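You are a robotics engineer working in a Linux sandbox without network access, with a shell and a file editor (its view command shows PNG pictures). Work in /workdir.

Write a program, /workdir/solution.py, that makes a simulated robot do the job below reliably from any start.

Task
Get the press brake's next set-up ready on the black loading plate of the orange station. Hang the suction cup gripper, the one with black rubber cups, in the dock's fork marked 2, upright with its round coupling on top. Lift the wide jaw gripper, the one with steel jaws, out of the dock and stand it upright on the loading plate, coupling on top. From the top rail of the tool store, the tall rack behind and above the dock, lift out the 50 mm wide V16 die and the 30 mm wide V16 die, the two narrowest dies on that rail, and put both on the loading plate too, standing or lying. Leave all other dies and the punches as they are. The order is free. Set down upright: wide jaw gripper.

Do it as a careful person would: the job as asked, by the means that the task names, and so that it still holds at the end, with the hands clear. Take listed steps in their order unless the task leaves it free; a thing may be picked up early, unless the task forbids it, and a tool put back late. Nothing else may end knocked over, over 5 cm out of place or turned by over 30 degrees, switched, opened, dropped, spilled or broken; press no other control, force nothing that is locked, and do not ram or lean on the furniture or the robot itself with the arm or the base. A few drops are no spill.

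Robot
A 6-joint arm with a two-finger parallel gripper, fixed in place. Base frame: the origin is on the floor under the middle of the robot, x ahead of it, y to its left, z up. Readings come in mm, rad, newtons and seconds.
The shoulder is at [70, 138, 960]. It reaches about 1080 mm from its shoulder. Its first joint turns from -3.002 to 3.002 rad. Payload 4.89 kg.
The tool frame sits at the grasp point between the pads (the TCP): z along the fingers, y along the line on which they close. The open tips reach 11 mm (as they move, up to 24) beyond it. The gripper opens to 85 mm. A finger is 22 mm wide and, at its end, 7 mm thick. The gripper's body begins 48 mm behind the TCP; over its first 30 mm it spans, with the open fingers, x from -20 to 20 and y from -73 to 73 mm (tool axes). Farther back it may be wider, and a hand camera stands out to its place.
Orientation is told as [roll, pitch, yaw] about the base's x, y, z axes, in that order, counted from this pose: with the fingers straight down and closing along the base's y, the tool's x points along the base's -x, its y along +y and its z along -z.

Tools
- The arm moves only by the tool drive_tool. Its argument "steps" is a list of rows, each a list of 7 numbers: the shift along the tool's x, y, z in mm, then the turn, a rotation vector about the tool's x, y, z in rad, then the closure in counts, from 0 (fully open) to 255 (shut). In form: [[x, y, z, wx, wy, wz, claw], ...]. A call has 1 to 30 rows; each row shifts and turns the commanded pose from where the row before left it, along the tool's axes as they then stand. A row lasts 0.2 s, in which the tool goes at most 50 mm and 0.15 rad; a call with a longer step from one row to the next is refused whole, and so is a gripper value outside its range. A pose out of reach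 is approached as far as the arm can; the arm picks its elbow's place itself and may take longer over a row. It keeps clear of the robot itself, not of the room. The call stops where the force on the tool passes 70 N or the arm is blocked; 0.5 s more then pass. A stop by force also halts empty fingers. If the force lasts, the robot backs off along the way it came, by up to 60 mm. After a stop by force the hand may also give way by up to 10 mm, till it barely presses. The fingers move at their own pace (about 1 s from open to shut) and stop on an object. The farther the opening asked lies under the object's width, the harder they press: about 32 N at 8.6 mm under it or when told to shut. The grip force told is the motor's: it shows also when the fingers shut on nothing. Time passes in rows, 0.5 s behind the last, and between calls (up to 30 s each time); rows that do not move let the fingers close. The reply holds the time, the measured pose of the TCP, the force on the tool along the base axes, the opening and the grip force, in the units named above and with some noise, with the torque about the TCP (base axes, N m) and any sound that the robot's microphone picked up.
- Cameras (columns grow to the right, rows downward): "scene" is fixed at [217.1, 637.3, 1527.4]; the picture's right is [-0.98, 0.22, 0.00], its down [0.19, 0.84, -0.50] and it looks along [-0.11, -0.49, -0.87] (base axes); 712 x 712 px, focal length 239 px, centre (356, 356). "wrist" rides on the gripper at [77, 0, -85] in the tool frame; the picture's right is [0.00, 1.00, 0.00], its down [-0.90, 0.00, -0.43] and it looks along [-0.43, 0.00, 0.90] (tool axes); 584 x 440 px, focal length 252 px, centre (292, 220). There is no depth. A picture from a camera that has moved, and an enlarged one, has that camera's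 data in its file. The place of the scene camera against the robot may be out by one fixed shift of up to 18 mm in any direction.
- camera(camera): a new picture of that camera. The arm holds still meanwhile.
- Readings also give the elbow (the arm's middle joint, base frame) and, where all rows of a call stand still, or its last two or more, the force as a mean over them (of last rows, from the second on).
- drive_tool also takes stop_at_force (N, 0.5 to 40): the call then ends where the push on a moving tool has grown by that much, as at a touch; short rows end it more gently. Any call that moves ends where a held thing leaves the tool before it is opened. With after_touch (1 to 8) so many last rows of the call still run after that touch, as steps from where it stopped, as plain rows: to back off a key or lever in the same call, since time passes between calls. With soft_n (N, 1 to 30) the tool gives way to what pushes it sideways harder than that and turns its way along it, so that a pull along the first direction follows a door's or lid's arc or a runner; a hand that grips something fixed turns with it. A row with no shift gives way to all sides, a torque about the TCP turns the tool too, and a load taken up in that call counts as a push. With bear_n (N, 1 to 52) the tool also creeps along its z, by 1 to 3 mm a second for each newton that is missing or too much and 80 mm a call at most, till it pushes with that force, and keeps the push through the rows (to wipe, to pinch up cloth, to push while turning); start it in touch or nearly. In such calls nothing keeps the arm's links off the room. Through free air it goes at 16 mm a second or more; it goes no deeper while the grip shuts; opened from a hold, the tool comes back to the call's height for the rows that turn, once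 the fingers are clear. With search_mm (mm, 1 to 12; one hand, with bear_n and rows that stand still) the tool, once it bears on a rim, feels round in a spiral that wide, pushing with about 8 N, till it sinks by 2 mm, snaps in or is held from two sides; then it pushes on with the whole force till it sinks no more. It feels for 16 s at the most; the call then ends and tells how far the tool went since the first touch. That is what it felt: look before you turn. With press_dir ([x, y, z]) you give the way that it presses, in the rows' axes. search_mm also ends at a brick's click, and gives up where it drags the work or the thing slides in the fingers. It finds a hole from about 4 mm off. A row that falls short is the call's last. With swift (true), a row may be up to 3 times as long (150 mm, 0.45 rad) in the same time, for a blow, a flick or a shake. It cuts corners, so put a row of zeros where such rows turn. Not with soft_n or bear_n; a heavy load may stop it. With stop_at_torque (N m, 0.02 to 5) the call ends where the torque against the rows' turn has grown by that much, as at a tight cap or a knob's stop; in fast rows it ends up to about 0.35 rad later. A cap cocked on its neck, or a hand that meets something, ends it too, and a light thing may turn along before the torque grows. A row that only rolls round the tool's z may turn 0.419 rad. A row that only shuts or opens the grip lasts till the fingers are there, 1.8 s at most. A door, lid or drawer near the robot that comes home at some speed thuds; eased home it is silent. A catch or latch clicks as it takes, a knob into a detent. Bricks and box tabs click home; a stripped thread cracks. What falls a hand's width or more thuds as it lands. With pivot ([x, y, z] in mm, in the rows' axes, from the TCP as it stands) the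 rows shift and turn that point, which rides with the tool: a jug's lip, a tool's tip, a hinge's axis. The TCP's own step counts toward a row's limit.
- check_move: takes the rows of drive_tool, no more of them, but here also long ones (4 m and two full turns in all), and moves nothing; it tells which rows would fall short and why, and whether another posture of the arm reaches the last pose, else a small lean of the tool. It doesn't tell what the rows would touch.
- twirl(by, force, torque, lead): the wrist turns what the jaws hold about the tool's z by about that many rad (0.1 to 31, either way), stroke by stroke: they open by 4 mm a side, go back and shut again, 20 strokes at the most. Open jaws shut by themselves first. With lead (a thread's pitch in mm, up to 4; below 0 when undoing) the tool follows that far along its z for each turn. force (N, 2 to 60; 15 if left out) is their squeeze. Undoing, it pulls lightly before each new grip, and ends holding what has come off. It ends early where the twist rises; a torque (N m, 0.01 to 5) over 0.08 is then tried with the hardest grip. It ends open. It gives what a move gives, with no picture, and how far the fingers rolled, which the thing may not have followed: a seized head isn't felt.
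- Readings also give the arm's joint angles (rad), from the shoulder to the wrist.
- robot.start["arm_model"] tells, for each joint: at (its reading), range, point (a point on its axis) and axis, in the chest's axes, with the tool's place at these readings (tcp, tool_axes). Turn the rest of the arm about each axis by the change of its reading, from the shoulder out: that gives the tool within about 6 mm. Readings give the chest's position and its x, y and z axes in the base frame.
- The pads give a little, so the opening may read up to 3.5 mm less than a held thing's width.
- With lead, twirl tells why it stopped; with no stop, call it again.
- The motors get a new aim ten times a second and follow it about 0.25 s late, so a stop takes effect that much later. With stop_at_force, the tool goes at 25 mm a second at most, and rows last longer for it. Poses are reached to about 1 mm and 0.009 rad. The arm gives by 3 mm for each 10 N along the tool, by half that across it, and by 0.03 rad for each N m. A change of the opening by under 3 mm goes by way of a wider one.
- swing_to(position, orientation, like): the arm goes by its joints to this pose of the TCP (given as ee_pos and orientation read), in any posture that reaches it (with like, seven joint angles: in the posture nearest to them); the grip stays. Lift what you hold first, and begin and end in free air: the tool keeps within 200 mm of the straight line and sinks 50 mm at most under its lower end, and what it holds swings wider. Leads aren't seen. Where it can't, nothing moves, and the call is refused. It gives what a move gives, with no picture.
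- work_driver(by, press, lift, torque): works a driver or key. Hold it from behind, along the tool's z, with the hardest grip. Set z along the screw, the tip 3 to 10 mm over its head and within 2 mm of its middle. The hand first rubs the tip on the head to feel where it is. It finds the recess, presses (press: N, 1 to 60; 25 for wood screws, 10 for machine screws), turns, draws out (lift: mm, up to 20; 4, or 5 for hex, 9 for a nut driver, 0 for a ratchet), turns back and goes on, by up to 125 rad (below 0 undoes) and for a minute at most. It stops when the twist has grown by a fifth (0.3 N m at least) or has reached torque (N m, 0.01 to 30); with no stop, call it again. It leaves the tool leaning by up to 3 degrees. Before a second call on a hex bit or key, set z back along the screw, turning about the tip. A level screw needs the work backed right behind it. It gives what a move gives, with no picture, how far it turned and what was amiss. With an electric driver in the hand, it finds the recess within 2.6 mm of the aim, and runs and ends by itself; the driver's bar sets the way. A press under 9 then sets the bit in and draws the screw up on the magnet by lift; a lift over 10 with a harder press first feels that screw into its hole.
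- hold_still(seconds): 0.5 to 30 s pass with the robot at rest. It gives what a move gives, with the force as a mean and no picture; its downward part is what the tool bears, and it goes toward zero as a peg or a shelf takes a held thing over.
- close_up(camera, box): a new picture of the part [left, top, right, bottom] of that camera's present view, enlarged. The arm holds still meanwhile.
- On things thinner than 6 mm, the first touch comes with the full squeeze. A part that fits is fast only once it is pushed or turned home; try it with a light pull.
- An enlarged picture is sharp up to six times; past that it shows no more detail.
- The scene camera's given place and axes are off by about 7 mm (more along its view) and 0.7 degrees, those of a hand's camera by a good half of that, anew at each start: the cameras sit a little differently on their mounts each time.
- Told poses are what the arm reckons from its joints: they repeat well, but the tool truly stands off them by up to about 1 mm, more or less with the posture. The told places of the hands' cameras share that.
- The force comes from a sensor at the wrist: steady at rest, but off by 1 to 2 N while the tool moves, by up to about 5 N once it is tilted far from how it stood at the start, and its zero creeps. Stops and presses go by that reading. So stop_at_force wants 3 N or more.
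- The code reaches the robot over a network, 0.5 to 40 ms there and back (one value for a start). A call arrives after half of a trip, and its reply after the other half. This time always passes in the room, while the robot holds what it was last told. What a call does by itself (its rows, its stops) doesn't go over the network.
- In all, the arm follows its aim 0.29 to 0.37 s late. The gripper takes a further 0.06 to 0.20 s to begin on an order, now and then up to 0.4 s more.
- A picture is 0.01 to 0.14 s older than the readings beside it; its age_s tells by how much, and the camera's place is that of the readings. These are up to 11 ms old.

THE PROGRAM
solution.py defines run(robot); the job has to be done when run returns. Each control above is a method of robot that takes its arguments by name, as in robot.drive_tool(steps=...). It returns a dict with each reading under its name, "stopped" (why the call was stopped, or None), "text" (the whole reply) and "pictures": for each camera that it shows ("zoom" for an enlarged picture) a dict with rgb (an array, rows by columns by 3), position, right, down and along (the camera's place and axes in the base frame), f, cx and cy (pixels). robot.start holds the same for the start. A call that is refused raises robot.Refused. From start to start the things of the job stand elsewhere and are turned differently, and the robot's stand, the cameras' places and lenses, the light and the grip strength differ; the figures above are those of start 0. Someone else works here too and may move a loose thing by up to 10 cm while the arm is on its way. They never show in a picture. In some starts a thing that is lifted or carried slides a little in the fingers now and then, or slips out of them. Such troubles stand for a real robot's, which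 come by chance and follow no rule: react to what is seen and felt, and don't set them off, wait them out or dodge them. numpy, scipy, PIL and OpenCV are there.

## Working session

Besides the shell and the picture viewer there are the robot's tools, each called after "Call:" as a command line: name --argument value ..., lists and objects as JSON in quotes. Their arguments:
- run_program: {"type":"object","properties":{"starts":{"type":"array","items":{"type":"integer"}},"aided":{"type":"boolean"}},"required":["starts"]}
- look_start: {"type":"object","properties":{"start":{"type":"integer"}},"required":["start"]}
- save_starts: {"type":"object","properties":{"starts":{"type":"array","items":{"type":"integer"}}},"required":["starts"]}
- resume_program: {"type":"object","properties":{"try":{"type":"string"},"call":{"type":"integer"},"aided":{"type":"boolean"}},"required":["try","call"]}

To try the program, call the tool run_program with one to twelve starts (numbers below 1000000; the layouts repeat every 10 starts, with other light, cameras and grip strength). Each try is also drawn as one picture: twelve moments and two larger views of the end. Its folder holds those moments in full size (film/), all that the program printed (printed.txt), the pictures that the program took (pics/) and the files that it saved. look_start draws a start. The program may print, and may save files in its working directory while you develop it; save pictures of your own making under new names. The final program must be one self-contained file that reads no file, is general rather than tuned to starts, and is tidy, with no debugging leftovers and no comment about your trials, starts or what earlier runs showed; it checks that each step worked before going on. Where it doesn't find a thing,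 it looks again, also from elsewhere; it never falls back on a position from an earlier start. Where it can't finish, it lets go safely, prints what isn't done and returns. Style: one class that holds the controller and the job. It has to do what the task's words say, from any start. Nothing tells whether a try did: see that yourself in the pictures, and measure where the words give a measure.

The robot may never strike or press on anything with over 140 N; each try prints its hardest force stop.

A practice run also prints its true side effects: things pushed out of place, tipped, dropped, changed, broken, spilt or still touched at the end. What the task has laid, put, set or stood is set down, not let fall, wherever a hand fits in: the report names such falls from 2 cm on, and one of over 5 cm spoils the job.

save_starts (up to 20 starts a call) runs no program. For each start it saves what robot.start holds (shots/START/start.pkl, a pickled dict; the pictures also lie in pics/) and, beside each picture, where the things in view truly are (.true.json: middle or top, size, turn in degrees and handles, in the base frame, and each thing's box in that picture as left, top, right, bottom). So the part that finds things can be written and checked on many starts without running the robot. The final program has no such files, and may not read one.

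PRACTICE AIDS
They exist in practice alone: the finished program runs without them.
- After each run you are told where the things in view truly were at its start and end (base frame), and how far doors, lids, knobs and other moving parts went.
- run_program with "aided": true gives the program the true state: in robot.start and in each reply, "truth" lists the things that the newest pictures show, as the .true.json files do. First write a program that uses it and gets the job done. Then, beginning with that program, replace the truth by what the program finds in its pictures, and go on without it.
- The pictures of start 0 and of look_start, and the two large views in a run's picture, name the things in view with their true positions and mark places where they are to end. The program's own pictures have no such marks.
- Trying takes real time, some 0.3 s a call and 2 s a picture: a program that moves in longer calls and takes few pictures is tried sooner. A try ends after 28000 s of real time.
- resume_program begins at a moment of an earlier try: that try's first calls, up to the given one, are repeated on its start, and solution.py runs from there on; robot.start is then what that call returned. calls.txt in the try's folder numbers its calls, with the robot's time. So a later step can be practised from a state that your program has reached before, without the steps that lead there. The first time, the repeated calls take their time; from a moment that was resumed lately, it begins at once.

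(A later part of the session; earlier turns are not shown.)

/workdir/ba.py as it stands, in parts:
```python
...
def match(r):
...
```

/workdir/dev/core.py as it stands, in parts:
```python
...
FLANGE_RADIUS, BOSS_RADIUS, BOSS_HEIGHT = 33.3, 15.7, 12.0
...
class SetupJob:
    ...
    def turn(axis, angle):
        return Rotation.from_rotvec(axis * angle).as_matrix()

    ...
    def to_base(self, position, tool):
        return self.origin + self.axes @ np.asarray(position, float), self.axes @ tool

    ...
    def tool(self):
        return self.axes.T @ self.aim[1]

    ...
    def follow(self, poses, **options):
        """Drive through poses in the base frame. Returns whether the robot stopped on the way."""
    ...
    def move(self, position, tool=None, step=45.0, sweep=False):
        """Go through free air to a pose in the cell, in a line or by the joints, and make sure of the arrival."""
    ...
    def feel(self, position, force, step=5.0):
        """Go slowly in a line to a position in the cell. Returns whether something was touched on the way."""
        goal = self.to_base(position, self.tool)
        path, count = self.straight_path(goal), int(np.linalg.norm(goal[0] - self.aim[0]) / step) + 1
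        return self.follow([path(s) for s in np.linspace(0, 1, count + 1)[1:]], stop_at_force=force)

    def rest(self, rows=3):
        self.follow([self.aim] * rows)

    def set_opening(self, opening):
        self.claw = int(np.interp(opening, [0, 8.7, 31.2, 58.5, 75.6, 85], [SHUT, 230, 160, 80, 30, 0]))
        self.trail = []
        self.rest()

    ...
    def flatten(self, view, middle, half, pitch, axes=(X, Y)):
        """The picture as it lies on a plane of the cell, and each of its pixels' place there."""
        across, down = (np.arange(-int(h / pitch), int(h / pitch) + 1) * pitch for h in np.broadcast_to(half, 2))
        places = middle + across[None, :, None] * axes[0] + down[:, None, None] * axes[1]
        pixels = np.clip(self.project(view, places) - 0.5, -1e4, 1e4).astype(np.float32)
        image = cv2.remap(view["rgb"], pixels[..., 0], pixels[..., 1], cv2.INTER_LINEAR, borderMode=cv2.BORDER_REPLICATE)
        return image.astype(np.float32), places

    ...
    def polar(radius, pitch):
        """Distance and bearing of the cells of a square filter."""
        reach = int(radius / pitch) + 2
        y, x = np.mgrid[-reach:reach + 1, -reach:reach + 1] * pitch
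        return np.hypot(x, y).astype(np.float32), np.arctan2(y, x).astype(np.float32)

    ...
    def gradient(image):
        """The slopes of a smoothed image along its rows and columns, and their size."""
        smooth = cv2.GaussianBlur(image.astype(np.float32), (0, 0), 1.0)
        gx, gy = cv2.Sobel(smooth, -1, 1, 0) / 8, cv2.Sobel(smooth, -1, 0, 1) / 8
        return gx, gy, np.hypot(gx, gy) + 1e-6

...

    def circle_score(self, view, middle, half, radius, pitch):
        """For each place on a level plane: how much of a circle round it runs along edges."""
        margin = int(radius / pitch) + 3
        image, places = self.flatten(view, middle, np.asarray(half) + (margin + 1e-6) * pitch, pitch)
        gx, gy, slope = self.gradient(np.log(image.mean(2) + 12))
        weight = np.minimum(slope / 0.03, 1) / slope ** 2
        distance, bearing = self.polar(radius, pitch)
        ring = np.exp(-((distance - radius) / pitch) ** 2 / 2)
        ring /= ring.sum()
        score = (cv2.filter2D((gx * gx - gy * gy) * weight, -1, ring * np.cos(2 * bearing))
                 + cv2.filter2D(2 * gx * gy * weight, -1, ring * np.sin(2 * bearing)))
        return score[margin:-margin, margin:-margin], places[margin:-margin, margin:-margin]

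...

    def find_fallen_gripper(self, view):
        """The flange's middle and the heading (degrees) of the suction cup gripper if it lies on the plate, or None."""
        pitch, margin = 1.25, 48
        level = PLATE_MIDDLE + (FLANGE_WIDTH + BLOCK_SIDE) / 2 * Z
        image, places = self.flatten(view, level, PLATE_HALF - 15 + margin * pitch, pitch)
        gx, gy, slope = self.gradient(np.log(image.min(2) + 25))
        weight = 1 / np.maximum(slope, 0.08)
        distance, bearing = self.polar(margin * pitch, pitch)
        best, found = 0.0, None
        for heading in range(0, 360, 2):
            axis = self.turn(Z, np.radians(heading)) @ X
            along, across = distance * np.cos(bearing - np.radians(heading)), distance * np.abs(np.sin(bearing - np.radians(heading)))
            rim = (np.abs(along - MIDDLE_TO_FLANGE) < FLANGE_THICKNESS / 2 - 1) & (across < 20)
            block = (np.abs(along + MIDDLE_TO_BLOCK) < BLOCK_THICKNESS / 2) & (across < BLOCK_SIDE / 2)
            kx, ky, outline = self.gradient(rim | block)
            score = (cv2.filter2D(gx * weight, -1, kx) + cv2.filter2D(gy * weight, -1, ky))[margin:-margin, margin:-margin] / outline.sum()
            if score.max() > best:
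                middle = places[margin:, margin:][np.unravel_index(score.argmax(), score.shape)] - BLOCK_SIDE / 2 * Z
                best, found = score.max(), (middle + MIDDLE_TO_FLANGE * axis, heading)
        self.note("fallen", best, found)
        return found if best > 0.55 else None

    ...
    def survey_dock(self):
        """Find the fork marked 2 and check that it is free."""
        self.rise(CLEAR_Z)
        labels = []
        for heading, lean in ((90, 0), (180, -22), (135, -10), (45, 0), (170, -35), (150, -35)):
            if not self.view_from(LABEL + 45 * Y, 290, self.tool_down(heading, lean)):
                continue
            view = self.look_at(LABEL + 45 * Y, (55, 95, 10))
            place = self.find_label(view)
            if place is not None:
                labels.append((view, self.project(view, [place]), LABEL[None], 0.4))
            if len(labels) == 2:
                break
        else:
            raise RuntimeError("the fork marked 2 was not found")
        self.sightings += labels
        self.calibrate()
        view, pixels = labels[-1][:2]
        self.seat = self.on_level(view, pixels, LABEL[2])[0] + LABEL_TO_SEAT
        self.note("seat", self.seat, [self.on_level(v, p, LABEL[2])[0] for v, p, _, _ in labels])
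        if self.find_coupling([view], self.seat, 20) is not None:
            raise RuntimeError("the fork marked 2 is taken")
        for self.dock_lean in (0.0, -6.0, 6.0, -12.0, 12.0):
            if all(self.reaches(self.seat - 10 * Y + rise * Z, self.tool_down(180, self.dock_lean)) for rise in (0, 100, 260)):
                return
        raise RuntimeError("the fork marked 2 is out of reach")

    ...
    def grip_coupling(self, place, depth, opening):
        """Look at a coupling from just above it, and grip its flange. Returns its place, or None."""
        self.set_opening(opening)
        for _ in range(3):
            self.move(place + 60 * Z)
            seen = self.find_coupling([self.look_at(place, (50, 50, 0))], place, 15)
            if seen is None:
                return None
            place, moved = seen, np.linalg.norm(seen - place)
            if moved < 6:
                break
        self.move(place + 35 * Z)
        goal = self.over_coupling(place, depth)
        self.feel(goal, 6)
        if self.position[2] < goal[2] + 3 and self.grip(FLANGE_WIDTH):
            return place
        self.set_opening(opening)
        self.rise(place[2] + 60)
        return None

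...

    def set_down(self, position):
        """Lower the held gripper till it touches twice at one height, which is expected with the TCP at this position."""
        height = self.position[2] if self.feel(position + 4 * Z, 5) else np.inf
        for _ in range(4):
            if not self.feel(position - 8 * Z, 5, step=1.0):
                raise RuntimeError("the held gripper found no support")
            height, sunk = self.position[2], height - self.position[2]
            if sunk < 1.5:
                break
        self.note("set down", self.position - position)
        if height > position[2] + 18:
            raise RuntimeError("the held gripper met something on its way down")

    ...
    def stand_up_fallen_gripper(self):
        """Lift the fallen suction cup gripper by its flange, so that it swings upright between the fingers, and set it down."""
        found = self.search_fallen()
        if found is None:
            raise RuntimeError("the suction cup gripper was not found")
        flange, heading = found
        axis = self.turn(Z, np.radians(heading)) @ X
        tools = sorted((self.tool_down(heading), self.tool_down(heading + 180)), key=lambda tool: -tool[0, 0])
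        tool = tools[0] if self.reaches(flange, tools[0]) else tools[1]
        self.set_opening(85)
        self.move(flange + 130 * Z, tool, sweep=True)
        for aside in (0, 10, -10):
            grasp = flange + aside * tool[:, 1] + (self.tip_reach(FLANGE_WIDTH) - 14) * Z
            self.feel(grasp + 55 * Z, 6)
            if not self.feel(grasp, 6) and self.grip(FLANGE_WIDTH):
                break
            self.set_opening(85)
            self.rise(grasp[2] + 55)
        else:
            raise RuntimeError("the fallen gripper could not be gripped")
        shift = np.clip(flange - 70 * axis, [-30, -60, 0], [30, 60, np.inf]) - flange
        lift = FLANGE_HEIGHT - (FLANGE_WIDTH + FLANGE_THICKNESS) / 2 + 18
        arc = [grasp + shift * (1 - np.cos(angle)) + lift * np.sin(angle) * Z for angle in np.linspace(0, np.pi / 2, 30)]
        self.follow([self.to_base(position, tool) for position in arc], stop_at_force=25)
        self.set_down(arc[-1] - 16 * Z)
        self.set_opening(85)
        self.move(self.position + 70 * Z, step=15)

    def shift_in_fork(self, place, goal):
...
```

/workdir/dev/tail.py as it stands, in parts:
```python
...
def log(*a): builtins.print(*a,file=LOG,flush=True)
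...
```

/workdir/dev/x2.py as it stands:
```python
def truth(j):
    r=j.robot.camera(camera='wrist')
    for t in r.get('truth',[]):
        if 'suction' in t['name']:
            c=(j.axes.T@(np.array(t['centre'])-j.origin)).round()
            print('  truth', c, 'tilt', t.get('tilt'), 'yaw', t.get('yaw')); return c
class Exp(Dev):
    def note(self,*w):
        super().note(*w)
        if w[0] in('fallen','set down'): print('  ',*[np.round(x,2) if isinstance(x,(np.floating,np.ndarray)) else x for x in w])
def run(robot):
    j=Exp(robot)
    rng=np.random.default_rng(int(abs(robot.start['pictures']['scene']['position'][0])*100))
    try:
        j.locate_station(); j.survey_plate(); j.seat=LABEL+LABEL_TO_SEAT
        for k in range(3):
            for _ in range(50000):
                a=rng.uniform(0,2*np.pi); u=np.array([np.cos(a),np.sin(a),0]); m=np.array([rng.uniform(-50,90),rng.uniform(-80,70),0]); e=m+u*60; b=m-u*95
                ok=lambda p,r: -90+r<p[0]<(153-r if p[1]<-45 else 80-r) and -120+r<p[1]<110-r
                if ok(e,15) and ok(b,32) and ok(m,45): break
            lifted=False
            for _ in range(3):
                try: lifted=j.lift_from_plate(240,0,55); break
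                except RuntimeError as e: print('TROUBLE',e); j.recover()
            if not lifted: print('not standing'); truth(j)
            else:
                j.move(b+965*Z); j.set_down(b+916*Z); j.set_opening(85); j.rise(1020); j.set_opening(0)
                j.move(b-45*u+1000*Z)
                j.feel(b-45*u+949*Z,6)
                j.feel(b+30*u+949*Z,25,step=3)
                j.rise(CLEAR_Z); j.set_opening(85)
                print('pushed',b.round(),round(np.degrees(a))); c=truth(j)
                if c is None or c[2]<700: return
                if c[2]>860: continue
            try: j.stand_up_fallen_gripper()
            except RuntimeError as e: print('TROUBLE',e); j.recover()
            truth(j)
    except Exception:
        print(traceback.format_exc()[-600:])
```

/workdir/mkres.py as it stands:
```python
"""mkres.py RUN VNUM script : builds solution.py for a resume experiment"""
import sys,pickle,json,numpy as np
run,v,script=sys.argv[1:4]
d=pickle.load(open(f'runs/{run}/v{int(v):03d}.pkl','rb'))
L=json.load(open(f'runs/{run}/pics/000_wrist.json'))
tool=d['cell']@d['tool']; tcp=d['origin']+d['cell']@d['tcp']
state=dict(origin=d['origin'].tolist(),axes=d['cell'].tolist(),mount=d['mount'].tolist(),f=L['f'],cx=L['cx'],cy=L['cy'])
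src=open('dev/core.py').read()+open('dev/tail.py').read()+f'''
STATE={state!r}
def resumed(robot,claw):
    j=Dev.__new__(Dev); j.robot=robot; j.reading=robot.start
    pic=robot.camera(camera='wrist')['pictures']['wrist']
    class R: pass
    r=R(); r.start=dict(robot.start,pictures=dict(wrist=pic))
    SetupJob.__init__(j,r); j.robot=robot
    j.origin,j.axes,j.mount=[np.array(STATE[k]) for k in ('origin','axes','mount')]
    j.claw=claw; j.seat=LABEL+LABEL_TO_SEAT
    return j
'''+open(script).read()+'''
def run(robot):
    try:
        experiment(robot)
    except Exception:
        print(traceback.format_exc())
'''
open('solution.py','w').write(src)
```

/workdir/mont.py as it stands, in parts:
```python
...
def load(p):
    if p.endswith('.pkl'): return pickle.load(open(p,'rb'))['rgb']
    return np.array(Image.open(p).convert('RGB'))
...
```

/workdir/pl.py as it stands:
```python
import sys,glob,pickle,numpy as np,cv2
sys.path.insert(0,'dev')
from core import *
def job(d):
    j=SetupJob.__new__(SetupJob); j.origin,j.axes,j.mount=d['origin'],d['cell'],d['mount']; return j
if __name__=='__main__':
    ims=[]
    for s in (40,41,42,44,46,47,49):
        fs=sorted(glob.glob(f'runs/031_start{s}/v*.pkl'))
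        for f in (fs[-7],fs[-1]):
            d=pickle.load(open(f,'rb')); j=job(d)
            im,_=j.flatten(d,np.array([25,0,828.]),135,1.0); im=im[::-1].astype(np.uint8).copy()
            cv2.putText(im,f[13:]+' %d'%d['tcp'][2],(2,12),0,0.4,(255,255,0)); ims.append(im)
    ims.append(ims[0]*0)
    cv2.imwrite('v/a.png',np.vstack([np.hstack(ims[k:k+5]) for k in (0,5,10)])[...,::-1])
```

View /workdir/v/a.png

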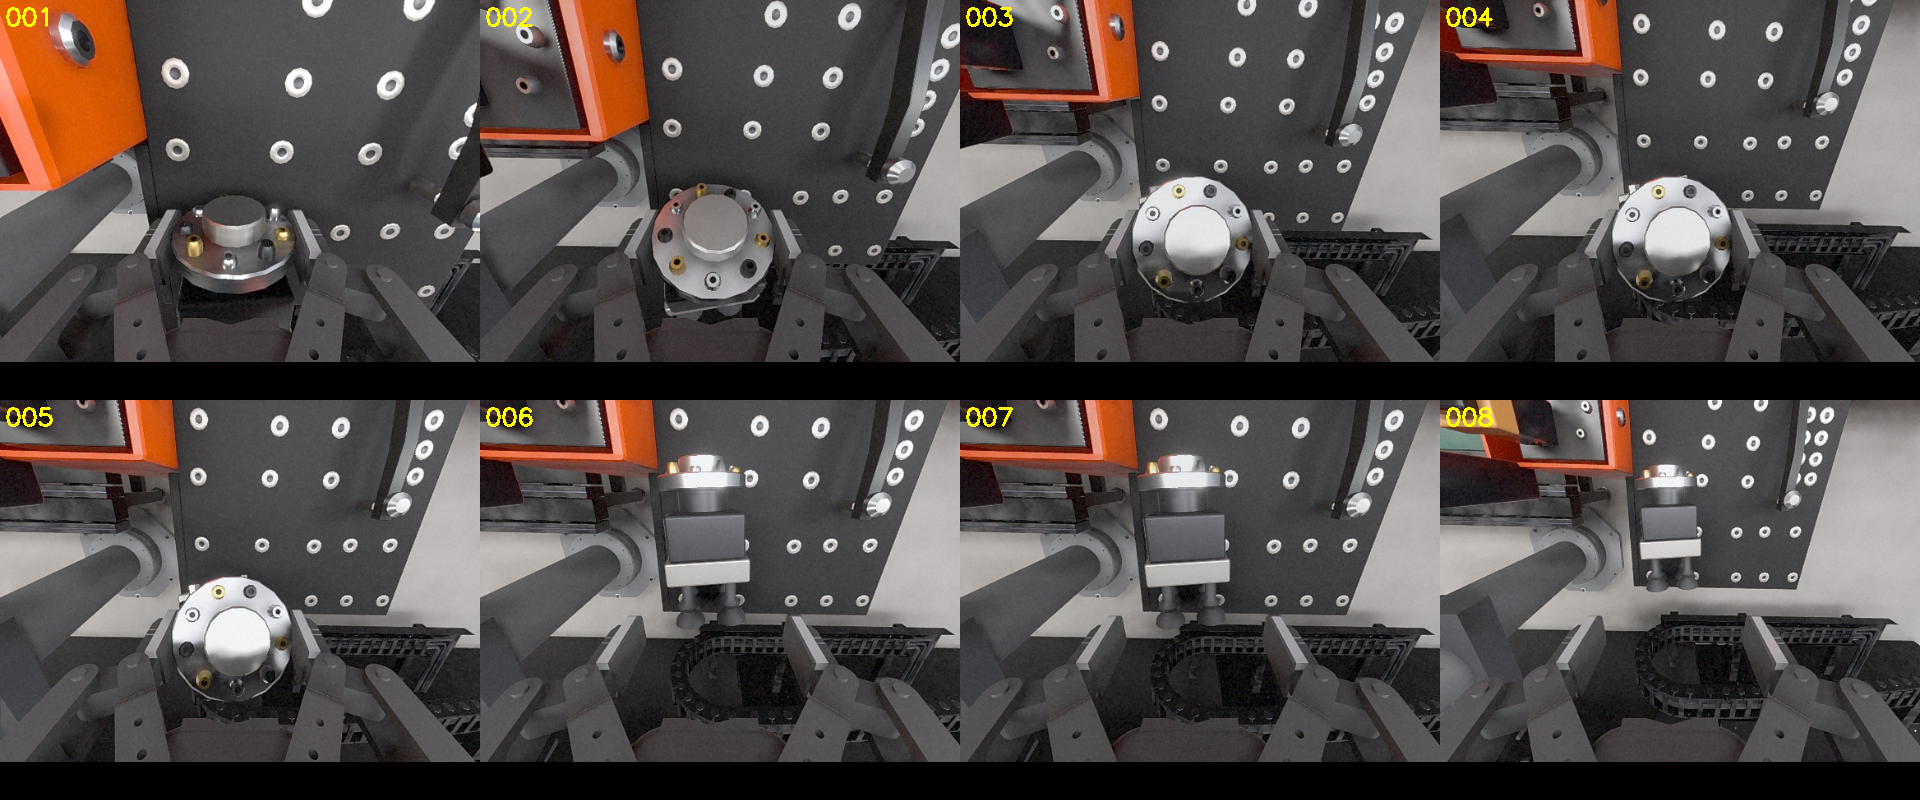

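```bash
cd /workdir; python - <<'E'
import re
s=open('dev/core.py').read()
def rep(a,b,n=1):
    global s
    assert s.count(a)==n,(a,s.count(a))
    s=s.replace(a,b)
i=s.index('    def circle_score'); k=s.index('    def find_fallen_gripper')
s=s[:i]+'''    def circle_score(self, view, middle, half, radius, pitch, axes):
        """For each place on a plane: how much of a circle round it runs along edges."""
        margin = int(radius / pitch) + 3
        image, places = self.flatten(view, middle, np.asarray(half) + (margin + 1e-6) * pitch, pitch, axes)
        gx, gy, slope = self.gradient(np.log(image.mean(2) + 12))
        weight = np.minimum(slope / 0.03, 1) / slope ** 2
        distance, bearing = self.polar(radius, pitch)
        ring = np.exp(-((distance - radius) / pitch) ** 2 / 2)
        ring /= ring.sum()
        score = (cv2.filter2D((gx * gx - gy * gy) * weight, -1, ring * np.cos(2 * bearing))
                 + cv2.filter2D(2 * gx * gy * weight, -1, ring * np.sin(2 * bearing)))
        return score[margin:-margin, margin:-margin], places[margin:-margin, margin:-margin]

    def match_coupling(self, view, middle, half, rises, pitch, axes):
        """The score and the place of the best coupling near middle, at one of these rises along the third axis."""
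        best, place = 0.0, None
        for rise in rises:
            boss, _ = self.circle_score(view, middle + (rise + BOSS_HEIGHT) * axes[2], half, BOSS_RADIUS, pitch, axes)
            flange, places = self.circle_score(view, middle + rise * axes[2], half, FLANGE_RADIUS, pitch, axes)
            score = (flange + boss) / 2
            if score.max() > best:
                best, place = score.max(), places[np.unravel_index(score.argmax(), score.shape)]
        return best, place

    def find_coupling(self, view, middle, half, rises=(0.0,), pitch=0.5):
        """The place of an upright gripper's coupling near middle, or None."""
        score, place = self.match_coupling(view, middle, half, rises, pitch, (X, Y, Z))
        self.note("coupling", score, place)
        return place if score > 0.48 else None

'''+s[k:]
s=s.replace('self.find_coupling([view],','self.find_coupling(view,').replace('self.find_coupling([self.look_at(place, (50, 50, 0))],','self.find_coupling(self.look_at(place, (50, 50, 0)),')
rep('''    def set_down(self, position):
''','''    def held_tilt(self):
        """The turn about the fingers' line that sets the held gripper upright, as the wrist camera shows it."""
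        view = self.look_at(self.position, (50, 50, 20))
        turns = [self.turn(self.tool[:, 1], angle) for angle in np.radians(np.arange(-48, 49, 3))]
        scores = [self.match_coupling(view, self.position, 12, np.arange(-6.0, 16.0, 2.0), 0.7, turn)[0] for turn in turns]
        self.note("tilt", max(scores), np.arange(-48, 49, 3)[np.argmax(scores)], np.round(scores, 2))
        if max(scores) < 0.4:
            raise RuntimeError("the gripper in the hand was not seen")
        return turns[np.argmax(scores)]

    def set_down(self, position):
''')
rep('''        """Lift the fallen suction cup gripper by its flange, so that it swings upright between the fingers, and set it down."""
''','''        """Lift the fallen suction cup gripper by its flange: it swings down between the fingers, and the hand turns it the rest."""
''')
rep('''        arc = [grasp + shift * (1 - np.cos(angle)) + lift * np.sin(angle) * Z for angle in np.linspace(0, np.pi / 2, 30)]
        self.follow([self.to_base(position, tool) for position in arc], stop_at_force=25)
        self.set_down(arc[-1] - 16 * Z)
        self.set_opening(85)
        self.move(self.position + 70 * Z, step=15)
''','''        arc = [(grasp + shift * (1 - np.cos(angle)) + lift * np.sin(angle) * Z, self.turn(np.cross(Z, axis), angle ** 2 / 10) @ tool)
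               for angle in np.linspace(0, np.pi / 2, 30)]
        if self.follow([self.to_base(*pose) for pose in arc], stop_at_force=25):
            raise RuntimeError("the fallen gripper could not be lifted")
        for _ in range(2):
            self.move(arc[-1][0], self.held_tilt() @ self.tool, step=10)
        self.set_down(arc[-1][0] - 16 * Z)
        self.set_opening(85)
        self.move(self.position - 70 * self.tool[:, 2], step=15)
''')
open('dev/core.py','w').write(s)
E
cat > t.py <<'E'
from pl import *
import time
for n in (2,3,4,5):
    d=pickle.load(open(f'runs/053_start11/v{n:03d}.pkl','rb')); j=job(d); j.note=lambda *a: print(a)
    class J(SetupJob):
        position=d['tcp']; tool=d['tool']
        def look_at(s,*a): return d
    j.__class__=J; t=time.time()
    try: j.held_tilt()
    except RuntimeError as e: print(e)
    print(time.time()-t)
E
python t.py; python - <<'E'
s=open('/workdir/dev/x2.py').read()
s=s.replace("if w[0] in('fallen','set down')","if w[0]=='tilt': print('   tilt',w[1:3]); truth(self)\n        if w[0] in('fallen',)")
s=s.replace("j.move(b-45*u+1000*Z)","j.move(b-55*u+1000*Z)").replace("j.feel(b-45*u+949*Z,6)","j.feel(b-55*u+934*Z,6)").replace("j.feel(b+30*u+949*Z,25,step=3)","j.feel(b+15*u+934*Z,25,step=3)")
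open('/workdir/dev/x2.py','w').write(s)
E
cat dev/core.py dev/tail.py dev/x2.py > solution.py
```

```text
('tilt', np.float32(0.76834285), np.int64(45), array([0.22, 0.2 , 0.2 , 0.2 , 0.27, 0.29, 0.37, 0.39, 0.38, 0.39, 0.41,
       0.44, 0.46, 0.46, 0.46, 0.46, 0.45, 0.43, 0.42, 0.44, 0.44, 0.46,
       0.45, 0.44, 0.49, 0.55, 0.6 , 0.64, 0.66, 0.7 , 0.74, 0.77, 0.76],
      dtype=float32))
2.6863203048706055
('tilt', np.float32(0.7601158), np.int64(33), array([0.24, 0.24, 0.26, 0.32, 0.34, 0.33, 0.33, 0.33, 0.38, 0.42, 0.45,
       0.45, 0.44, 0.44, 0.43, 0.44, 0.43, 0.46, 0.47, 0.49, 0.52, 0.54,
       0.56, 0.62, 0.67, 0.72, 0.73, 0.76, 0.76, 0.75, 0.72, 0.68, 0.65],
      dtype=float32))
2.457392692565918
('tilt', np.float32(0.7283089), np.int64(30), array([0.24, 0.2 , 0.26, 0.33, 0.39, 0.39, 0.37, 0.36, 0.41, 0.43, 0.46,
       0.45, 0.46, 0.47, 0.5 , 0.47, 0.43, 0.43, 0.44, 0.46, 0.46, 0.48,
       0.54, 0.59, 0.65, 0.71, 0.73, 0.72, 0.7 , 0.71, 0.71, 0.71, 0.71],
      dtype=float32))
2.6080832481384277
('tilt', np.float32(0.72331876), np.int64(30), array([0.22, 0.2 , 0.24, 0.32, 0.38, 0.38, 0.37, 0.37, 0.41, 0.44, 0.46,
       0.47, 0.47, 0.5 , 0.53, 0.5 , 0.45, 0.45, 0.45, 0.46, 0.46, 0.5 ,
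       0.54, 0.59, 0.64, 0.72, 0.72, 0.72, 0.69, 0.69, 0.7 , 0.7 , 0.71],
      dtype=float32))
2.5829670429229736
```

Call:
run_program --starts '[4,5,7,11,66,3]' --aided true

```text
start 4: the program ran to its end; ended at 70 s after 42 calls; force stops 0; side effects: gripper tipped; gripper on the floor; picture: runs/054_start4/film.png
truly, at the start (base frame, mm): suction cup gripper middle [186.0, 746.0, 867.0], turned -139.0 degrees; second gripper fork top [549.0, 9.0, 668.0], turned -135.0 degrees; wide jaw gripper middle [655.0, 115.0, 735.0], turned -135.0 degrees; black loading plate top [276.0, 714.0, 800.0], turned -135.0 degrees; thickness feeler arm middle [266.0, 854.0, 808.0], turned to -0.0 degrees (shut 0.0, open 40.0)
truly, at the end (base frame, mm): suction cup gripper middle [88.0, 445.0, 34.0], turned -132.0 degrees; second gripper fork top [549.0, 9.0, 668.0], turned -135.0 degrees; wide jaw gripper middle [655.0, 115.0, 735.0], turned -135.0 degrees; black loading plate top [276.0, 714.0, 800.0], turned -135.0 degrees; thickness feeler arm middle [266.0, 854.0, 808.0], turned to -0.0 degrees (shut 0.0, open 40.0)
truly, parts that move: thickness feeler arm turns from 0 (shut) to 40 (open) degrees: -0 at the start, -0 to -0 on the way, -0 at the end
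67.5 move/rise [  47.  -77. 1050.] None thud, thud, thud
pushed [ 60. -87.   0.] 149
  truth [-322.  -60.   35.] tilt 90 yaw -132.0

start 5: the program ran to its end; ended at 178 s after 102 calls; force stops 0; side effects: gripper tipped; gripper on the floor; picture: runs/054_start5/film.png
truly, at the start (base frame, mm): suction cup gripper middle [766.0, -258.0, 867.0], turned 123.0 degrees; second gripper fork top [8.0, -549.0, 668.0], turned 135.0 degrees; wide jaw gripper middle [115.0, -655.0, 735.0], turned 135.0 degrees; black loading plate top [714.0, -276.0, 800.0], turned 135.0 degrees
truly, at the end (base frame, mm): suction cup gripper middle [292.0, -340.0, 34.0], turned 124.0 degrees; second gripper fork top [8.0, -549.0, 668.0], turned 135.0 degrees; wide jaw gripper middle [115.0, -655.0, 735.0], turned 135.0 degrees; black loading plate top [714.0, -276.0, 800.0], turned 135.0 degrees; thickness feeler arm middle [854.0, -266.0, 808.0], turned to -0.0 degrees (shut 0.0, open 40.0)
truly, parts that move: thickness feeler arm turns from 0 (shut) to 40 (open) degrees: -0 at the start, -0 to -0 on the way, -0 at the end
pushed [ 53. -64.   0.] 114
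  truth [ -4.  69. 831.] tilt 86 yaw -83.0
   fallen 0.76 (array([ 21.42, 104.86, 834.  ]), 52)
   tilt (np.float32(0.5825156), np.int64(9))
  truth [-18.  46. 882.] tilt 8 yaw -90.0
   tilt (np.float32(0.5594491), np.int64(0))
  truth [-13.  53. 882.] tilt 7 yaw -91.0
  truth [ -6.  49. 867.] tilt 0 yaw -95.0
173.5 feel/run/<module> [ 13.  29. 934.] None thud
175.7 move/rise [  12.   28. 1051.] None thud, thud
pushed [24. 41.  0.] 231
  truth [-260. -337.   34.] tilt 90 yaw 124.0

start 7: the program ran to its end; ended at 75 s after 49 calls; force stops 0; side effects: gripper tipped; gripper on the floor; picture: runs/054_start7/film.png
truly, at the start (base frame, mm): suction cup gripper middle [244.0, 552.0, 867.0], turned 95.0 degrees; second gripper fork top [513.0, -98.0, 668.0], turned -135.0 degrees; wide jaw gripper middle [620.0, 9.0, 735.0], turned -135.0 degrees; vee-sixteen die middle [725.0, -379.0, 1415.0], turned -135.0 degrees; vee-sixteen die middle [682.0, -421.0, 1415.0], turned -135.0 degrees
truly, at the end (base frame, mm): suction cup gripper middle [-90.0, 292.0, 45.0], turned 176.0 degrees; second gripper fork top [513.0, -98.0, 668.0], turned -135.0 degrees; wide jaw gripper middle [620.0, 9.0, 735.0], turned -135.0 degrees; black loading plate top [240.0, 608.0, 800.0], turned -135.0 degrees; vee-sixteen die middle [725.0, -379.0, 1415.0], turned -135.0 degrees; vee-sixteen die middle [682.0, -421.0, 1415.0], turned -135.0 degrees; thickness feeler arm middle [230.0, 748.0, 808.0], turned to -0.0 degrees (shut 0.0, open 40.0)
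truly, parts that move: thickness feeler arm turns from 0 (shut) to 40 (open) degrees: -0 at the start, -0 to -0 on the way, -0 at the end
72.4 move/rise [  25.   57. 1051.] None thud, thud, thud
pushed [32. 70.  0.] 244
  truth [-456.   10.   45.] tilt 103 yaw 176.0

start 11: the program ran to its end; ended at 270 s after 142 calls; force stops 0; side effects: gripper tipped; gripper on the floor; picture: runs/054_start11/film.png
truly, at the start (base frame, mm): suction cup gripper middle [621.0, 264.0, 867.0], turned 177.0 degrees; second gripper fork top [244.0, -382.0, 668.0], turned 180.0 degrees; wide jaw gripper middle [395.0, -382.0, 735.0], turned -180.0 degrees; black loading plate top [550.0, 310.0, 800.0], turned 180.0 degrees; vee-sixteen die middle [195.0, -730.0, 1415.0], turned 180.0 degrees; vee-sixteen die middle [134.0, -730.0, 1415.0], turned 180.0 degrees; thickness feeler arm middle [642.0, 416.0, 808.0], turned to -0.0 degrees (shut 0.0, open 40.0)
truly, at the end (base frame, mm): suction cup gripper middle [261.0, -124.0, 34.0], turned 154.0 degrees; second gripper fork top [244.0, -382.0, 668.0], turned 180.0 degrees; wide jaw gripper middle [395.0, -382.0, 735.0], turned -180.0 degrees; black loading plate top [550.0, 310.0, 800.0], turned 180.0 degrees; thickness feeler arm middle [642.0, 416.0, 808.0], turned to -0.0 degrees (shut 0.0, open 40.0)
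truly, parts that move: thickness feeler arm turns from 0 (shut) to 40 (open) degrees: -0 at the start, -0 to -0 on the way, -0 at the end
pushed [-37.  64.   0.] 283
  truth [-43. -25. 831.] tilt 86 yaw 177.0
   fallen 0.83 (array([-43.75, -72.75, 834.  ]), 270)
   tilt (np.float32(0.55207026), np.int64(-27))
  truth [-23.   9. 885.] tilt 16 yaw -174.0
   tilt (np.float32(0.5127033), np.int64(15))
  truth [-24. -17. 885.] tilt 15 yaw -170.0
  truth [-13.  -0. 867.] tilt 0 yaw -172.0
pushed [-25. -83.   0.] 12
  truth [ 87. -68. 834.] tilt 90 yaw 49.0
   fallen 0.73 (array([139., -65., 834.]), 0)
   tilt (np.float32(0.5918841), np.int64(15))
  truth [ 13. -67. 886.] tilt 18 yaw 175.0
   tilt (np.float32(0.5531828), np.int64(0))
  truth [ 26. -67. 883.] tilt 8 yaw 175.0
  truth [ 25. -77. 867.] tilt 0 yaw 175.0
266.1 feel/run/<module> [ 73. -75. 934.] None thud
268.1 move/rise [  73.  -75. 1050.] None thud
pushed [ 87. -81.   0.] 156
  truth [-295. -430.   34.] tilt 90 yaw 154.0

start 66: the program ran to its end; ended at 102 s after 59 calls; force stops 0; side effects: gripper tipped; gripper on the floor; picture: runs/054_start66/film.png
truly, at the start (base frame, mm): suction cup gripper middle [303.0, 754.0, 867.0], turned -20.0 degrees; second gripper fork top [584.0, -27.0, 668.0], turned -135.0 degrees; wide jaw gripper middle [691.0, 80.0, 735.0], turned -135.0 degrees; black loading plate top [311.0, 679.0, 800.0], turned -135.0 degrees; vee-sixteen die middle [795.0, -308.0, 1415.0], turned -135.0 degrees
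truly, at the end (base frame, mm): suction cup gripper middle [877.0, 454.0, 31.0], turned 90.0 degrees; second gripper fork top [584.0, -27.0, 668.0], turned -135.0 degrees; wide jaw gripper middle [691.0, 80.0, 735.0], turned -135.0 degrees; black loading plate top [311.0, 679.0, 800.0], turned -135.0 degrees; vee-sixteen die middle [795.0, -308.0, 1415.0], turned -135.0 degrees; vee-sixteen die middle [753.0, -351.0, 1415.0], turned -135.0 degrees; thickness feeler arm middle [301.0, 819.0, 808.0], turned to -0.0 degrees (shut 0.0, open 40.0)
truly, parts that move: thickness feeler arm turns from 0 (shut) to 40 (open) degrees: -0 at the start, -0 to -0 on the way, -0 at the end
TROUBLE the gripper slid in the fingers
97.6 feel/run/<module> [100. -71. 935.] None thud
99.7 move/rise [  99.  -71. 1050.] None thud
pushed [115. -71.   0.] 178
  truth [ 241. -561.   31.] tilt 86 yaw 90.0

start 3: the program ran to its end; ended at 43 s after 29 calls; force stops 0; side effects: gripper is still touched; picture: runs/054_start3/film.png
truly, at the start (base frame, mm): suction cup gripper middle [132.0, 542.0, 867.0], turned -132.0 degrees; second gripper fork top [372.0, -168.0, 668.0], turned -135.0 degrees; wide jaw gripper middle [479.0, -62.0, 735.0], turned -135.0 degrees
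truly, at the end (base frame, mm): suction cup gripper middle [104.0, 604.0, 870.0], turned -122.0 degrees; wide jaw gripper middle [479.0, -62.0, 735.0], turned -135.0 degrees; black loading plate top [99.0, 537.0, 800.0], turned -135.0 degrees; vee-sixteen die middle [583.0, -449.0, 1415.0], turned -135.0 degrees; vee-sixteen die middle [540.0, -492.0, 1415.0], turned -135.0 degrees; thickness feeler arm middle [89.0, 677.0, 808.0], turned to -0.0 degrees (shut 0.0, open 40.0); thin steel cover plate middle [-95.0, 944.0, 761.0], turned -139.0 degrees; degreaser pad middle [-214.0, 861.0, 776.0], turned -135.0 degrees
truly, parts that move: thickness feeler arm turns from 0 (shut) to 40 (open) degrees: -0 at the start, -0 to -0 on the way, -0 at the end
Traceback (most recent call last):
  File "solution.py", line 1117, in run
    j.move(b+965*Z); j.set_down(b+916*Z); j.set_opening(85); j.rise(1020); j.set_opening(0)
                     ~~~~~~~~~~^^^^^^^^^
  File "solution.py", line 661, in set_down
    raise RuntimeError("the held gripper met something on its way down")
RuntimeError: the held gripper met something on its way down
```

```bash
cd /workdir; cat > t.py <<'E'
import re
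for run in ('050_start0','050_start2','050_start3','052_start4','052_start5','052_start11'):
    L=open(f'runs/{run}/log.txt').read().split('\n'); calls=[l.split() for l in open(f'runs/{run}/calls.txt')]
    for i,l in enumerate(L):
        m=re.match(r'\s+fallen (0\.(6[1-9]|[789]))',l)
        if m:
            t=float(L[i-2].split()[0]); c=[c[0] for c in calls if c[0].isdigit() and abs(float(c[1])-t)<0.06 and c[3]=='drive_tool']
            print(run,L[i-1].split()[1],c,l)
E
python t.py; cat > dev/x1.py <<'E'
def truth(j):
    r=j.robot.camera(camera='wrist')
    for t in r.get('truth',[]):
        if 'suction' in t['name']:
            c=(j.axes.T@(np.array(t['centre'])-j.origin)).round()
            print('  truth', c, 'tilt', t.get('tilt')); return c
def experiment(robot):
    j=resumed(robot,0)
    def note(*w):
        if w[0]=='tilt': print('tilt',w[1:3]); truth(j)
        if w[0]=='set down': print(w); truth(j)
        if w[0]=='fallen': print(w)
    j.note=note
    j.stand_up_fallen_gripper(); print(j.position); truth(j)
E
python mkres.py 046_start66 11 dev/x1.py
```

```text
050_start0 7 ['27']     fallen 0.83 (array([-71.25,  -1.25, 834.  ]), 158)
050_start2 7 ['30']     fallen 0.8 (array([ 67.5, -75. , 834. ]), 286)
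050_start3 11 ['51']     fallen 0.62 (array([ 38.75,  86.25, 834.  ]), 52)
050_start3 15 ['75']     fallen 0.63 (array([ 41.25,  83.75, 834.  ]), 50)
052_start4 10 ['76']     fallen 0.82 (array([ 14.08, -72.63, 834.  ]), 266)
052_start5 10 ['72']     fallen 0.8 (array([-21.01, -95.85, 834.  ]), 254)
052_start11 13 ['64']     fallen 0.7 (array([-22.5 , -14.75, 834.  ]), 90)
052_start11 17 ['104']     fallen 0.76 (array([-44.,   0., 834.]), 180)
```

Call:
resume_program --try "046_start66" --call 48 --aided true

```text
start 66: the program ran to its end; ended at 109 s after 25 calls; force stops 0; side effects: none; picture: runs/055_start66/film.png
truly, at the start (base frame, mm): suction cup gripper middle [303.0, 754.0, 867.0], turned -20.0 degrees; second gripper fork top [584.0, -27.0, 668.0], turned -135.0 degrees; wide jaw gripper middle [691.0, 80.0, 735.0], turned -135.0 degrees; black loading plate top [311.0, 679.0, 800.0], turned -135.0 degrees; vee-sixteen die middle [795.0, -308.0, 1415.0], turned -135.0 degrees
truly, at the end (base frame, mm): suction cup gripper middle [278.0, 658.0, 867.0], turned 83.0 degrees; second gripper fork top [584.0, -27.0, 668.0], turned -135.0 degrees; wide jaw gripper middle [691.0, 80.0, 735.0], turned -135.0 degrees; black loading plate top [311.0, 679.0, 800.0], turned -135.0 degrees; vee-sixteen die middle [795.0, -308.0, 1415.0], turned -135.0 degrees; vee-sixteen die middle [753.0, -351.0, 1415.0], turned -135.0 degrees; thickness feeler arm middle [301.0, 819.0, 808.0], turned to -0.0 degrees (shut 0.0, open 40.0)
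truly, parts that move: thickness feeler arm turns from 0 (shut) to 40 (open) degrees: -0 at the start, -0 to -0 on the way, -0 at the end
('fallen', np.float32(0.76782775), (array([ 34.94,  32.  , 834.  ]), 30))
tilt (np.float32(0.5280381), np.int64(12))
  truth [-39.  -4. 885.] tilt 16
tilt (np.float32(0.5566822), np.int64(0))
  truth [-31.   1. 883.] tilt 7
('set down', array([-0.9 , -0.5 ,  4.21]))
  truth [-31.   1. 871.] tilt 7
[-24.04  -1.53 994.4 ]
  truth [-38.   7. 867.] tilt 0
```

```bash
cd /workdir; python mkres.py 050_start3 11 dev/x1.py
```

```text
(no output)
```

Call:
resume_program --try "050_start3" --call 51 --aided true

```text
start 3: the program ran to its end; ended at 123 s after 20 calls; force stops 0; side effects: gripper tipped; picture: runs/056_start3/film.png
truly, at the start (base frame, mm): suction cup gripper middle [132.0, 542.0, 867.0], turned -132.0 degrees; second gripper fork top [372.0, -168.0, 668.0], turned -135.0 degrees; wide jaw gripper middle [479.0, -62.0, 735.0], turned -135.0 degrees
truly, at the end (base frame, mm): suction cup gripper middle [58.0, 594.0, 836.0], turned -172.0 degrees; wide jaw gripper middle [479.0, -62.0, 735.0], turned -135.0 degrees; black loading plate top [99.0, 537.0, 800.0], turned -135.0 degrees; vee-sixteen die middle [583.0, -449.0, 1415.0], turned -135.0 degrees; vee-sixteen die middle [540.0, -492.0, 1415.0], turned -135.0 degrees; thickness feeler arm middle [89.0, 677.0, 808.0], turned to -0.0 degrees (shut 0.0, open 40.0); degreaser pad middle [-214.0, 861.0, 776.0], turned -135.0 degrees; thin steel cover plate middle [-95.0, 944.0, 761.0], turned -139.0 degrees
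truly, parts that move: thickness feeler arm turns from 0 (shut) to 40 (open) degrees: -0 at the start, -0 to -0 on the way, -0 at the end
('fallen', np.float32(0.6306731), (array([ 40.17,  86.11, 834.  ]), 52))
slip at [ 17.  72. 913.]
Traceback (most recent call last):
  File "solution.py", line 1118, in run
    experiment(robot)
    ~~~~~~~~~~^^^^^^^
  File "solution.py", line 1114, in experiment
    j.stand_up_fallen_gripper(); print(j.position); truth(j)
    ~~~~~~~~~~~~~~~~~~~~~~~~~^^
  File "solution.py", line 702, in stand_up_fallen_gripper
    if self.follow([self.to_base(*pose) for pose in arc], stop_at_force=25):
       ~~~~~~~~~~~^^^^^^^^^^^^^^^^^^^^^^^^^^^^^^^^^^^^^^^^^^^^^^^^^^^^^^^^^
  File "solution.py", line 1069, in follow
    try: st = super().follow(poses, **o)
              ~~~~~~~~~~~~~~^^^^^^^^^^^^
  File "solution.py", line 159, in follow
    raise RuntimeError("the held thing slipped out of the fingers")
RuntimeError: the held thing slipped out of the fingers
```

```bash
cd /workdir; python mkres.py 052_start11 13 dev/x1.py
```

```text
(no output)
```

Call:
resume_program --try "052_start11" --call 64 --aided true

```text
start 11: the program ran to its end; ended at 155 s after 32 calls; force stops 0; side effects: none; picture: runs/057_start11/film.png
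truly, at the start (base frame, mm): suction cup gripper middle [621.0, 264.0, 867.0], turned 177.0 degrees; second gripper fork top [244.0, -382.0, 668.0], turned 180.0 degrees; wide jaw gripper middle [395.0, -382.0, 735.0], turned -180.0 degrees; black loading plate top [550.0, 310.0, 800.0], turned 180.0 degrees; vee-sixteen die middle [195.0, -730.0, 1415.0], turned 180.0 degrees; vee-sixteen die middle [134.0, -730.0, 1415.0], turned 180.0 degrees; thickness feeler arm middle [642.0, 416.0, 808.0], turned to -0.0 degrees (shut 0.0, open 40.0)
truly, at the end (base frame, mm): suction cup gripper middle [495.0, 276.0, 867.0], turned -159.0 degrees; second gripper fork top [244.0, -382.0, 668.0], turned 180.0 degrees; wide jaw gripper middle [395.0, -382.0, 735.0], turned -180.0 degrees; black loading plate top [550.0, 310.0, 800.0], turned 180.0 degrees; vee-sixteen die middle [195.0, -730.0, 1415.0], turned 180.0 degrees; vee-sixteen die middle [134.0, -730.0, 1415.0], turned 180.0 degrees; thickness feeler arm middle [642.0, 416.0, 808.0], turned to -0.0 degrees (shut 0.0, open 40.0)
truly, parts that move: thickness feeler arm turns from 0 (shut) to 40 (open) degrees: -0 at the start, -0 to -0 on the way, -0 at the end
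('fallen', np.float32(0.7224118), (array([-22.5 , -14.75, 834.  ]), 90))
tilt (np.float32(0.49401137), np.int64(33))
  truth [-42. -85. 891.] tilt 32
tilt (np.float32(0.63331664), np.int64(12))
  truth [-42. -57. 885.] tilt 11
('set down', array([ 0.5 , -0.55,  3.76]))
  truth [-41. -47. 875.] tilt 18
[-32.58 -96.35 983.76]
  truth [-57. -33. 868.] tilt 0
```

```bash
cd /workdir; python mkres.py 052_start5 10 dev/x1.py
```

```text
(no output)
```

Call:
resume_program --try "052_start5" --call 72 --aided true

```text
start 5: the program ran to its end; ended at 165 s after 24 calls; force stops 0; side effects: none; picture: runs/058_start5/film.png
truly, at the start (base frame, mm): suction cup gripper middle [766.0, -258.0, 867.0], turned 123.0 degrees; second gripper fork top [8.0, -549.0, 668.0], turned 135.0 degrees; wide jaw gripper middle [115.0, -655.0, 735.0], turned 135.0 degrees; black loading plate top [714.0, -276.0, 800.0], turned 135.0 degrees
truly, at the end (base frame, mm): suction cup gripper middle [701.0, -308.0, 867.0], turned 129.0 degrees; second gripper fork top [8.0, -549.0, 668.0], turned 135.0 degrees; wide jaw gripper middle [115.0, -655.0, 735.0], turned 135.0 degrees; black loading plate top [714.0, -276.0, 800.0], turned 135.0 degrees; thickness feeler arm middle [854.0, -266.0, 808.0], turned to -0.0 degrees (shut 0.0, open 40.0)
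truly, parts that move: thickness feeler arm turns from 0 (shut) to 40 (open) degrees: -0 at the start, -0 to -0 on the way, -0 at the end
('fallen', np.float32(0.81321347), (array([-21.01, -95.85, 834.  ]), 254))
tilt (np.float32(0.5289587), np.int64(-18))
  truth [  6. -26. 885.] tilt 10
tilt (np.float32(0.5170215), np.int64(12))
  truth [  2. -40. 886.] tilt 13
('set down', array([-0.37,  0.51,  4.32]))
  truth [  5. -31. 872.] tilt 8
[ -3.53 -37.85 994.01]
  truth [ 14. -31. 868.] tilt 0
```

```bash
cd /workdir; python mkres.py 050_start0 7 dev/x1.py
```

```text
(no output)
```

Call:
resume_program --try "050_start0" --call 27 --aided true

```text
start 0: the program ran to its end; ended at 84 s after 23 calls; force stops 0; side effects: none; picture: runs/059_start0/film.png
truly, at the start (base frame, mm): suction cup gripper middle [244.0, 607.0, 867.0], turned -162.0 degrees; second gripper fork top [443.0, -98.0, 668.0], turned -135.0 degrees; wide jaw gripper middle [549.0, 9.0, 735.0], turned -135.0 degrees; black loading plate top [170.0, 608.0, 800.0], turned -135.0 degrees
truly, at the end (base frame, mm): suction cup gripper middle [181.0, 564.0, 867.0], turned -137.0 degrees; wide jaw gripper middle [549.0, 9.0, 735.0], turned -135.0 degrees; black loading plate top [170.0, 608.0, 800.0], turned -135.0 degrees; vee-sixteen die middle [654.0, -379.0, 1415.0], turned -135.0 degrees; vee-sixteen die middle [611.0, -421.0, 1415.0], turned -135.0 degrees; thickness feeler arm middle [160.0, 748.0, 808.0], turned to -0.0 degrees (shut 0.0, open 40.0)
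truly, parts that move: thickness feeler arm turns from 0 (shut) to 40 (open) degrees: -0 at the start, -0 to -0 on the way, -0 at the end
('fallen', np.float32(0.8312608), (array([-70.43,  -0.39, 834.  ]), 158))
tilt (np.float32(0.41161475), np.int64(-15))
  truth [  0. -37. 884.] tilt 12
tilt (np.float32(0.4710058), np.int64(-3))
  truth [-12. -31. 883.] tilt 10
('set down', array([ 0.27, -0.03,  6.8 ]))
  truth [-15. -31. 874.] tilt 12
[ -1.23 -29.13 997.1 ]
  truth [-22. -40. 867.] tilt 0
```

```bash
cd /workdir; python - <<'E'
s=open('dev/core.py').read()
def rep(a,b,n=1):
    global s
    assert s.count(a)==n,(a,s.count(a))
    s=s.replace(a,b)
i=s.index('    def held_tilt'); k=s.index('    def set_down')
s=s[:i]+'''    def level_held_gripper(self):
        """Turn the hand till the held gripper hangs upright, going by the tilt of its coupling in a wrist picture."""
        view, position, tool = self.look_at(self.position, (50, 50, 20)), self.position, self.tool

        def score(turn):
            return self.match_coupling(view, position, 12, np.arange(-6.0, 16.0, 2.0), 0.7, turn)[0]

        best = np.eye(3)
        for axis, span, step in ((1, 42, 6), (0, 15, 3), (1, 12, 3)):
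            best = max((self.turn(tool[:, axis], angle) @ best for angle in np.radians(np.arange(-span, span + 1, step))), key=score)
        self.note("tilt", score(best), np.degrees(Rotation.from_matrix(best).as_rotvec() @ tool).round())
        if score(best) < 0.4:
            raise RuntimeError("the gripper in the hand was not seen")
        self.move(position, best @ tool, step=10)

'''+s[k:]
rep('''            self.move(arc[-1][0], self.held_tilt() @ self.tool, step=10)
''','''            self.level_held_gripper()
''')
open('dev/core.py','w').write(s)
E
python mkres.py 050_start0 7 dev/x1.py
```

```text
(no output)
```

Call:
resume_program --try "050_start0" --call 27 --aided true

```text
start 0: the program ran to its end; ended at 86 s after 24 calls; force stops 0; side effects: none; picture: runs/060_start0/film.png
truly, at the start (base frame, mm): suction cup gripper middle [244.0, 607.0, 867.0], turned -162.0 degrees; second gripper fork top [443.0, -98.0, 668.0], turned -135.0 degrees; wide jaw gripper middle [549.0, 9.0, 735.0], turned -135.0 degrees; black loading plate top [170.0, 608.0, 800.0], turned -135.0 degrees
truly, at the end (base frame, mm): suction cup gripper middle [186.0, 580.0, 867.0], turned -148.0 degrees; wide jaw gripper middle [549.0, 9.0, 735.0], turned -135.0 degrees; vee-sixteen die middle [654.0, -379.0, 1415.0], turned -135.0 degrees; vee-sixteen die middle [611.0, -421.0, 1415.0], turned -135.0 degrees; thickness feeler arm middle [160.0, 748.0, 808.0], turned to -0.0 degrees (shut 0.0, open 40.0)
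truly, parts that move: thickness feeler arm turns from 0 (shut) to 40 (open) degrees: -0 at the start, -0 to -0 on the way, -0 at the end
('fallen', np.float32(0.8318684), (array([-70.43,  -0.39, 834.  ]), 158))
tilt (np.float32(0.46074998), array([ 3., -0.,  1.]))
  truth [  0. -37. 884.] tilt 12
tilt (np.float32(0.5105808), array([ 3., -9.,  0.]))
  truth [  1. -35. 884.] tilt 10
('set down', array([-0.02,  0.11,  2.4 ]))
  truth [ -5. -28. 869.] tilt 3
[-13.82 -30.82 992.5 ]
  truth [ -8. -32. 867.] tilt 0
```

```bash
cd /workdir; python mkres.py 052_start11 13 dev/x1.py
```

```text
(no output)
```

Call:
resume_program --try "052_start11" --call 64 --aided true

```text
start 11: the program ran to its end; ended at 156 s after 32 calls; force stops 0; side effects: none; picture: runs/061_start11/film.png
truly, at the start (base frame, mm): suction cup gripper middle [621.0, 264.0, 867.0], turned 177.0 degrees; second gripper fork top [244.0, -382.0, 668.0], turned 180.0 degrees; wide jaw gripper middle [395.0, -382.0, 735.0], turned -180.0 degrees; black loading plate top [550.0, 310.0, 800.0], turned 180.0 degrees; vee-sixteen die middle [195.0, -730.0, 1415.0], turned 180.0 degrees; vee-sixteen die middle [134.0, -730.0, 1415.0], turned 180.0 degrees; thickness feeler arm middle [642.0, 416.0, 808.0], turned to -0.0 degrees (shut 0.0, open 40.0)
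truly, at the end (base frame, mm): suction cup gripper middle [515.0, 252.0, 867.0], turned -158.0 degrees; second gripper fork top [244.0, -382.0, 668.0], turned 180.0 degrees; wide jaw gripper middle [395.0, -382.0, 735.0], turned -180.0 degrees; black loading plate top [550.0, 310.0, 800.0], turned 180.0 degrees; vee-sixteen die middle [195.0, -730.0, 1415.0], turned 180.0 degrees; vee-sixteen die middle [134.0, -730.0, 1415.0], turned 180.0 degrees; thickness feeler arm middle [642.0, 416.0, 808.0], turned to -0.0 degrees (shut 0.0, open 40.0)
truly, parts that move: thickness feeler arm turns from 0 (shut) to 40 (open) degrees: -0 at the start, -0 to -0 on the way, -0 at the end
('fallen', np.float32(0.7174862), (array([-22.5 , -14.75, 834.  ]), 90))
tilt (np.float32(0.6256434), array([-11.,  33.,  -4.]))
  truth [-42. -84. 890.] tilt 30
tilt (np.float32(0.66759866), array([ 3., -3., -0.]))
  truth [-32. -55. 884.] tilt 5
('set down', array([-0.19,  0.36,  1.46]))
  truth [-34. -57. 869.] tilt 2
[-41.24 -78.53 988.86]
  truth [-37. -57. 868.] tilt 0
```

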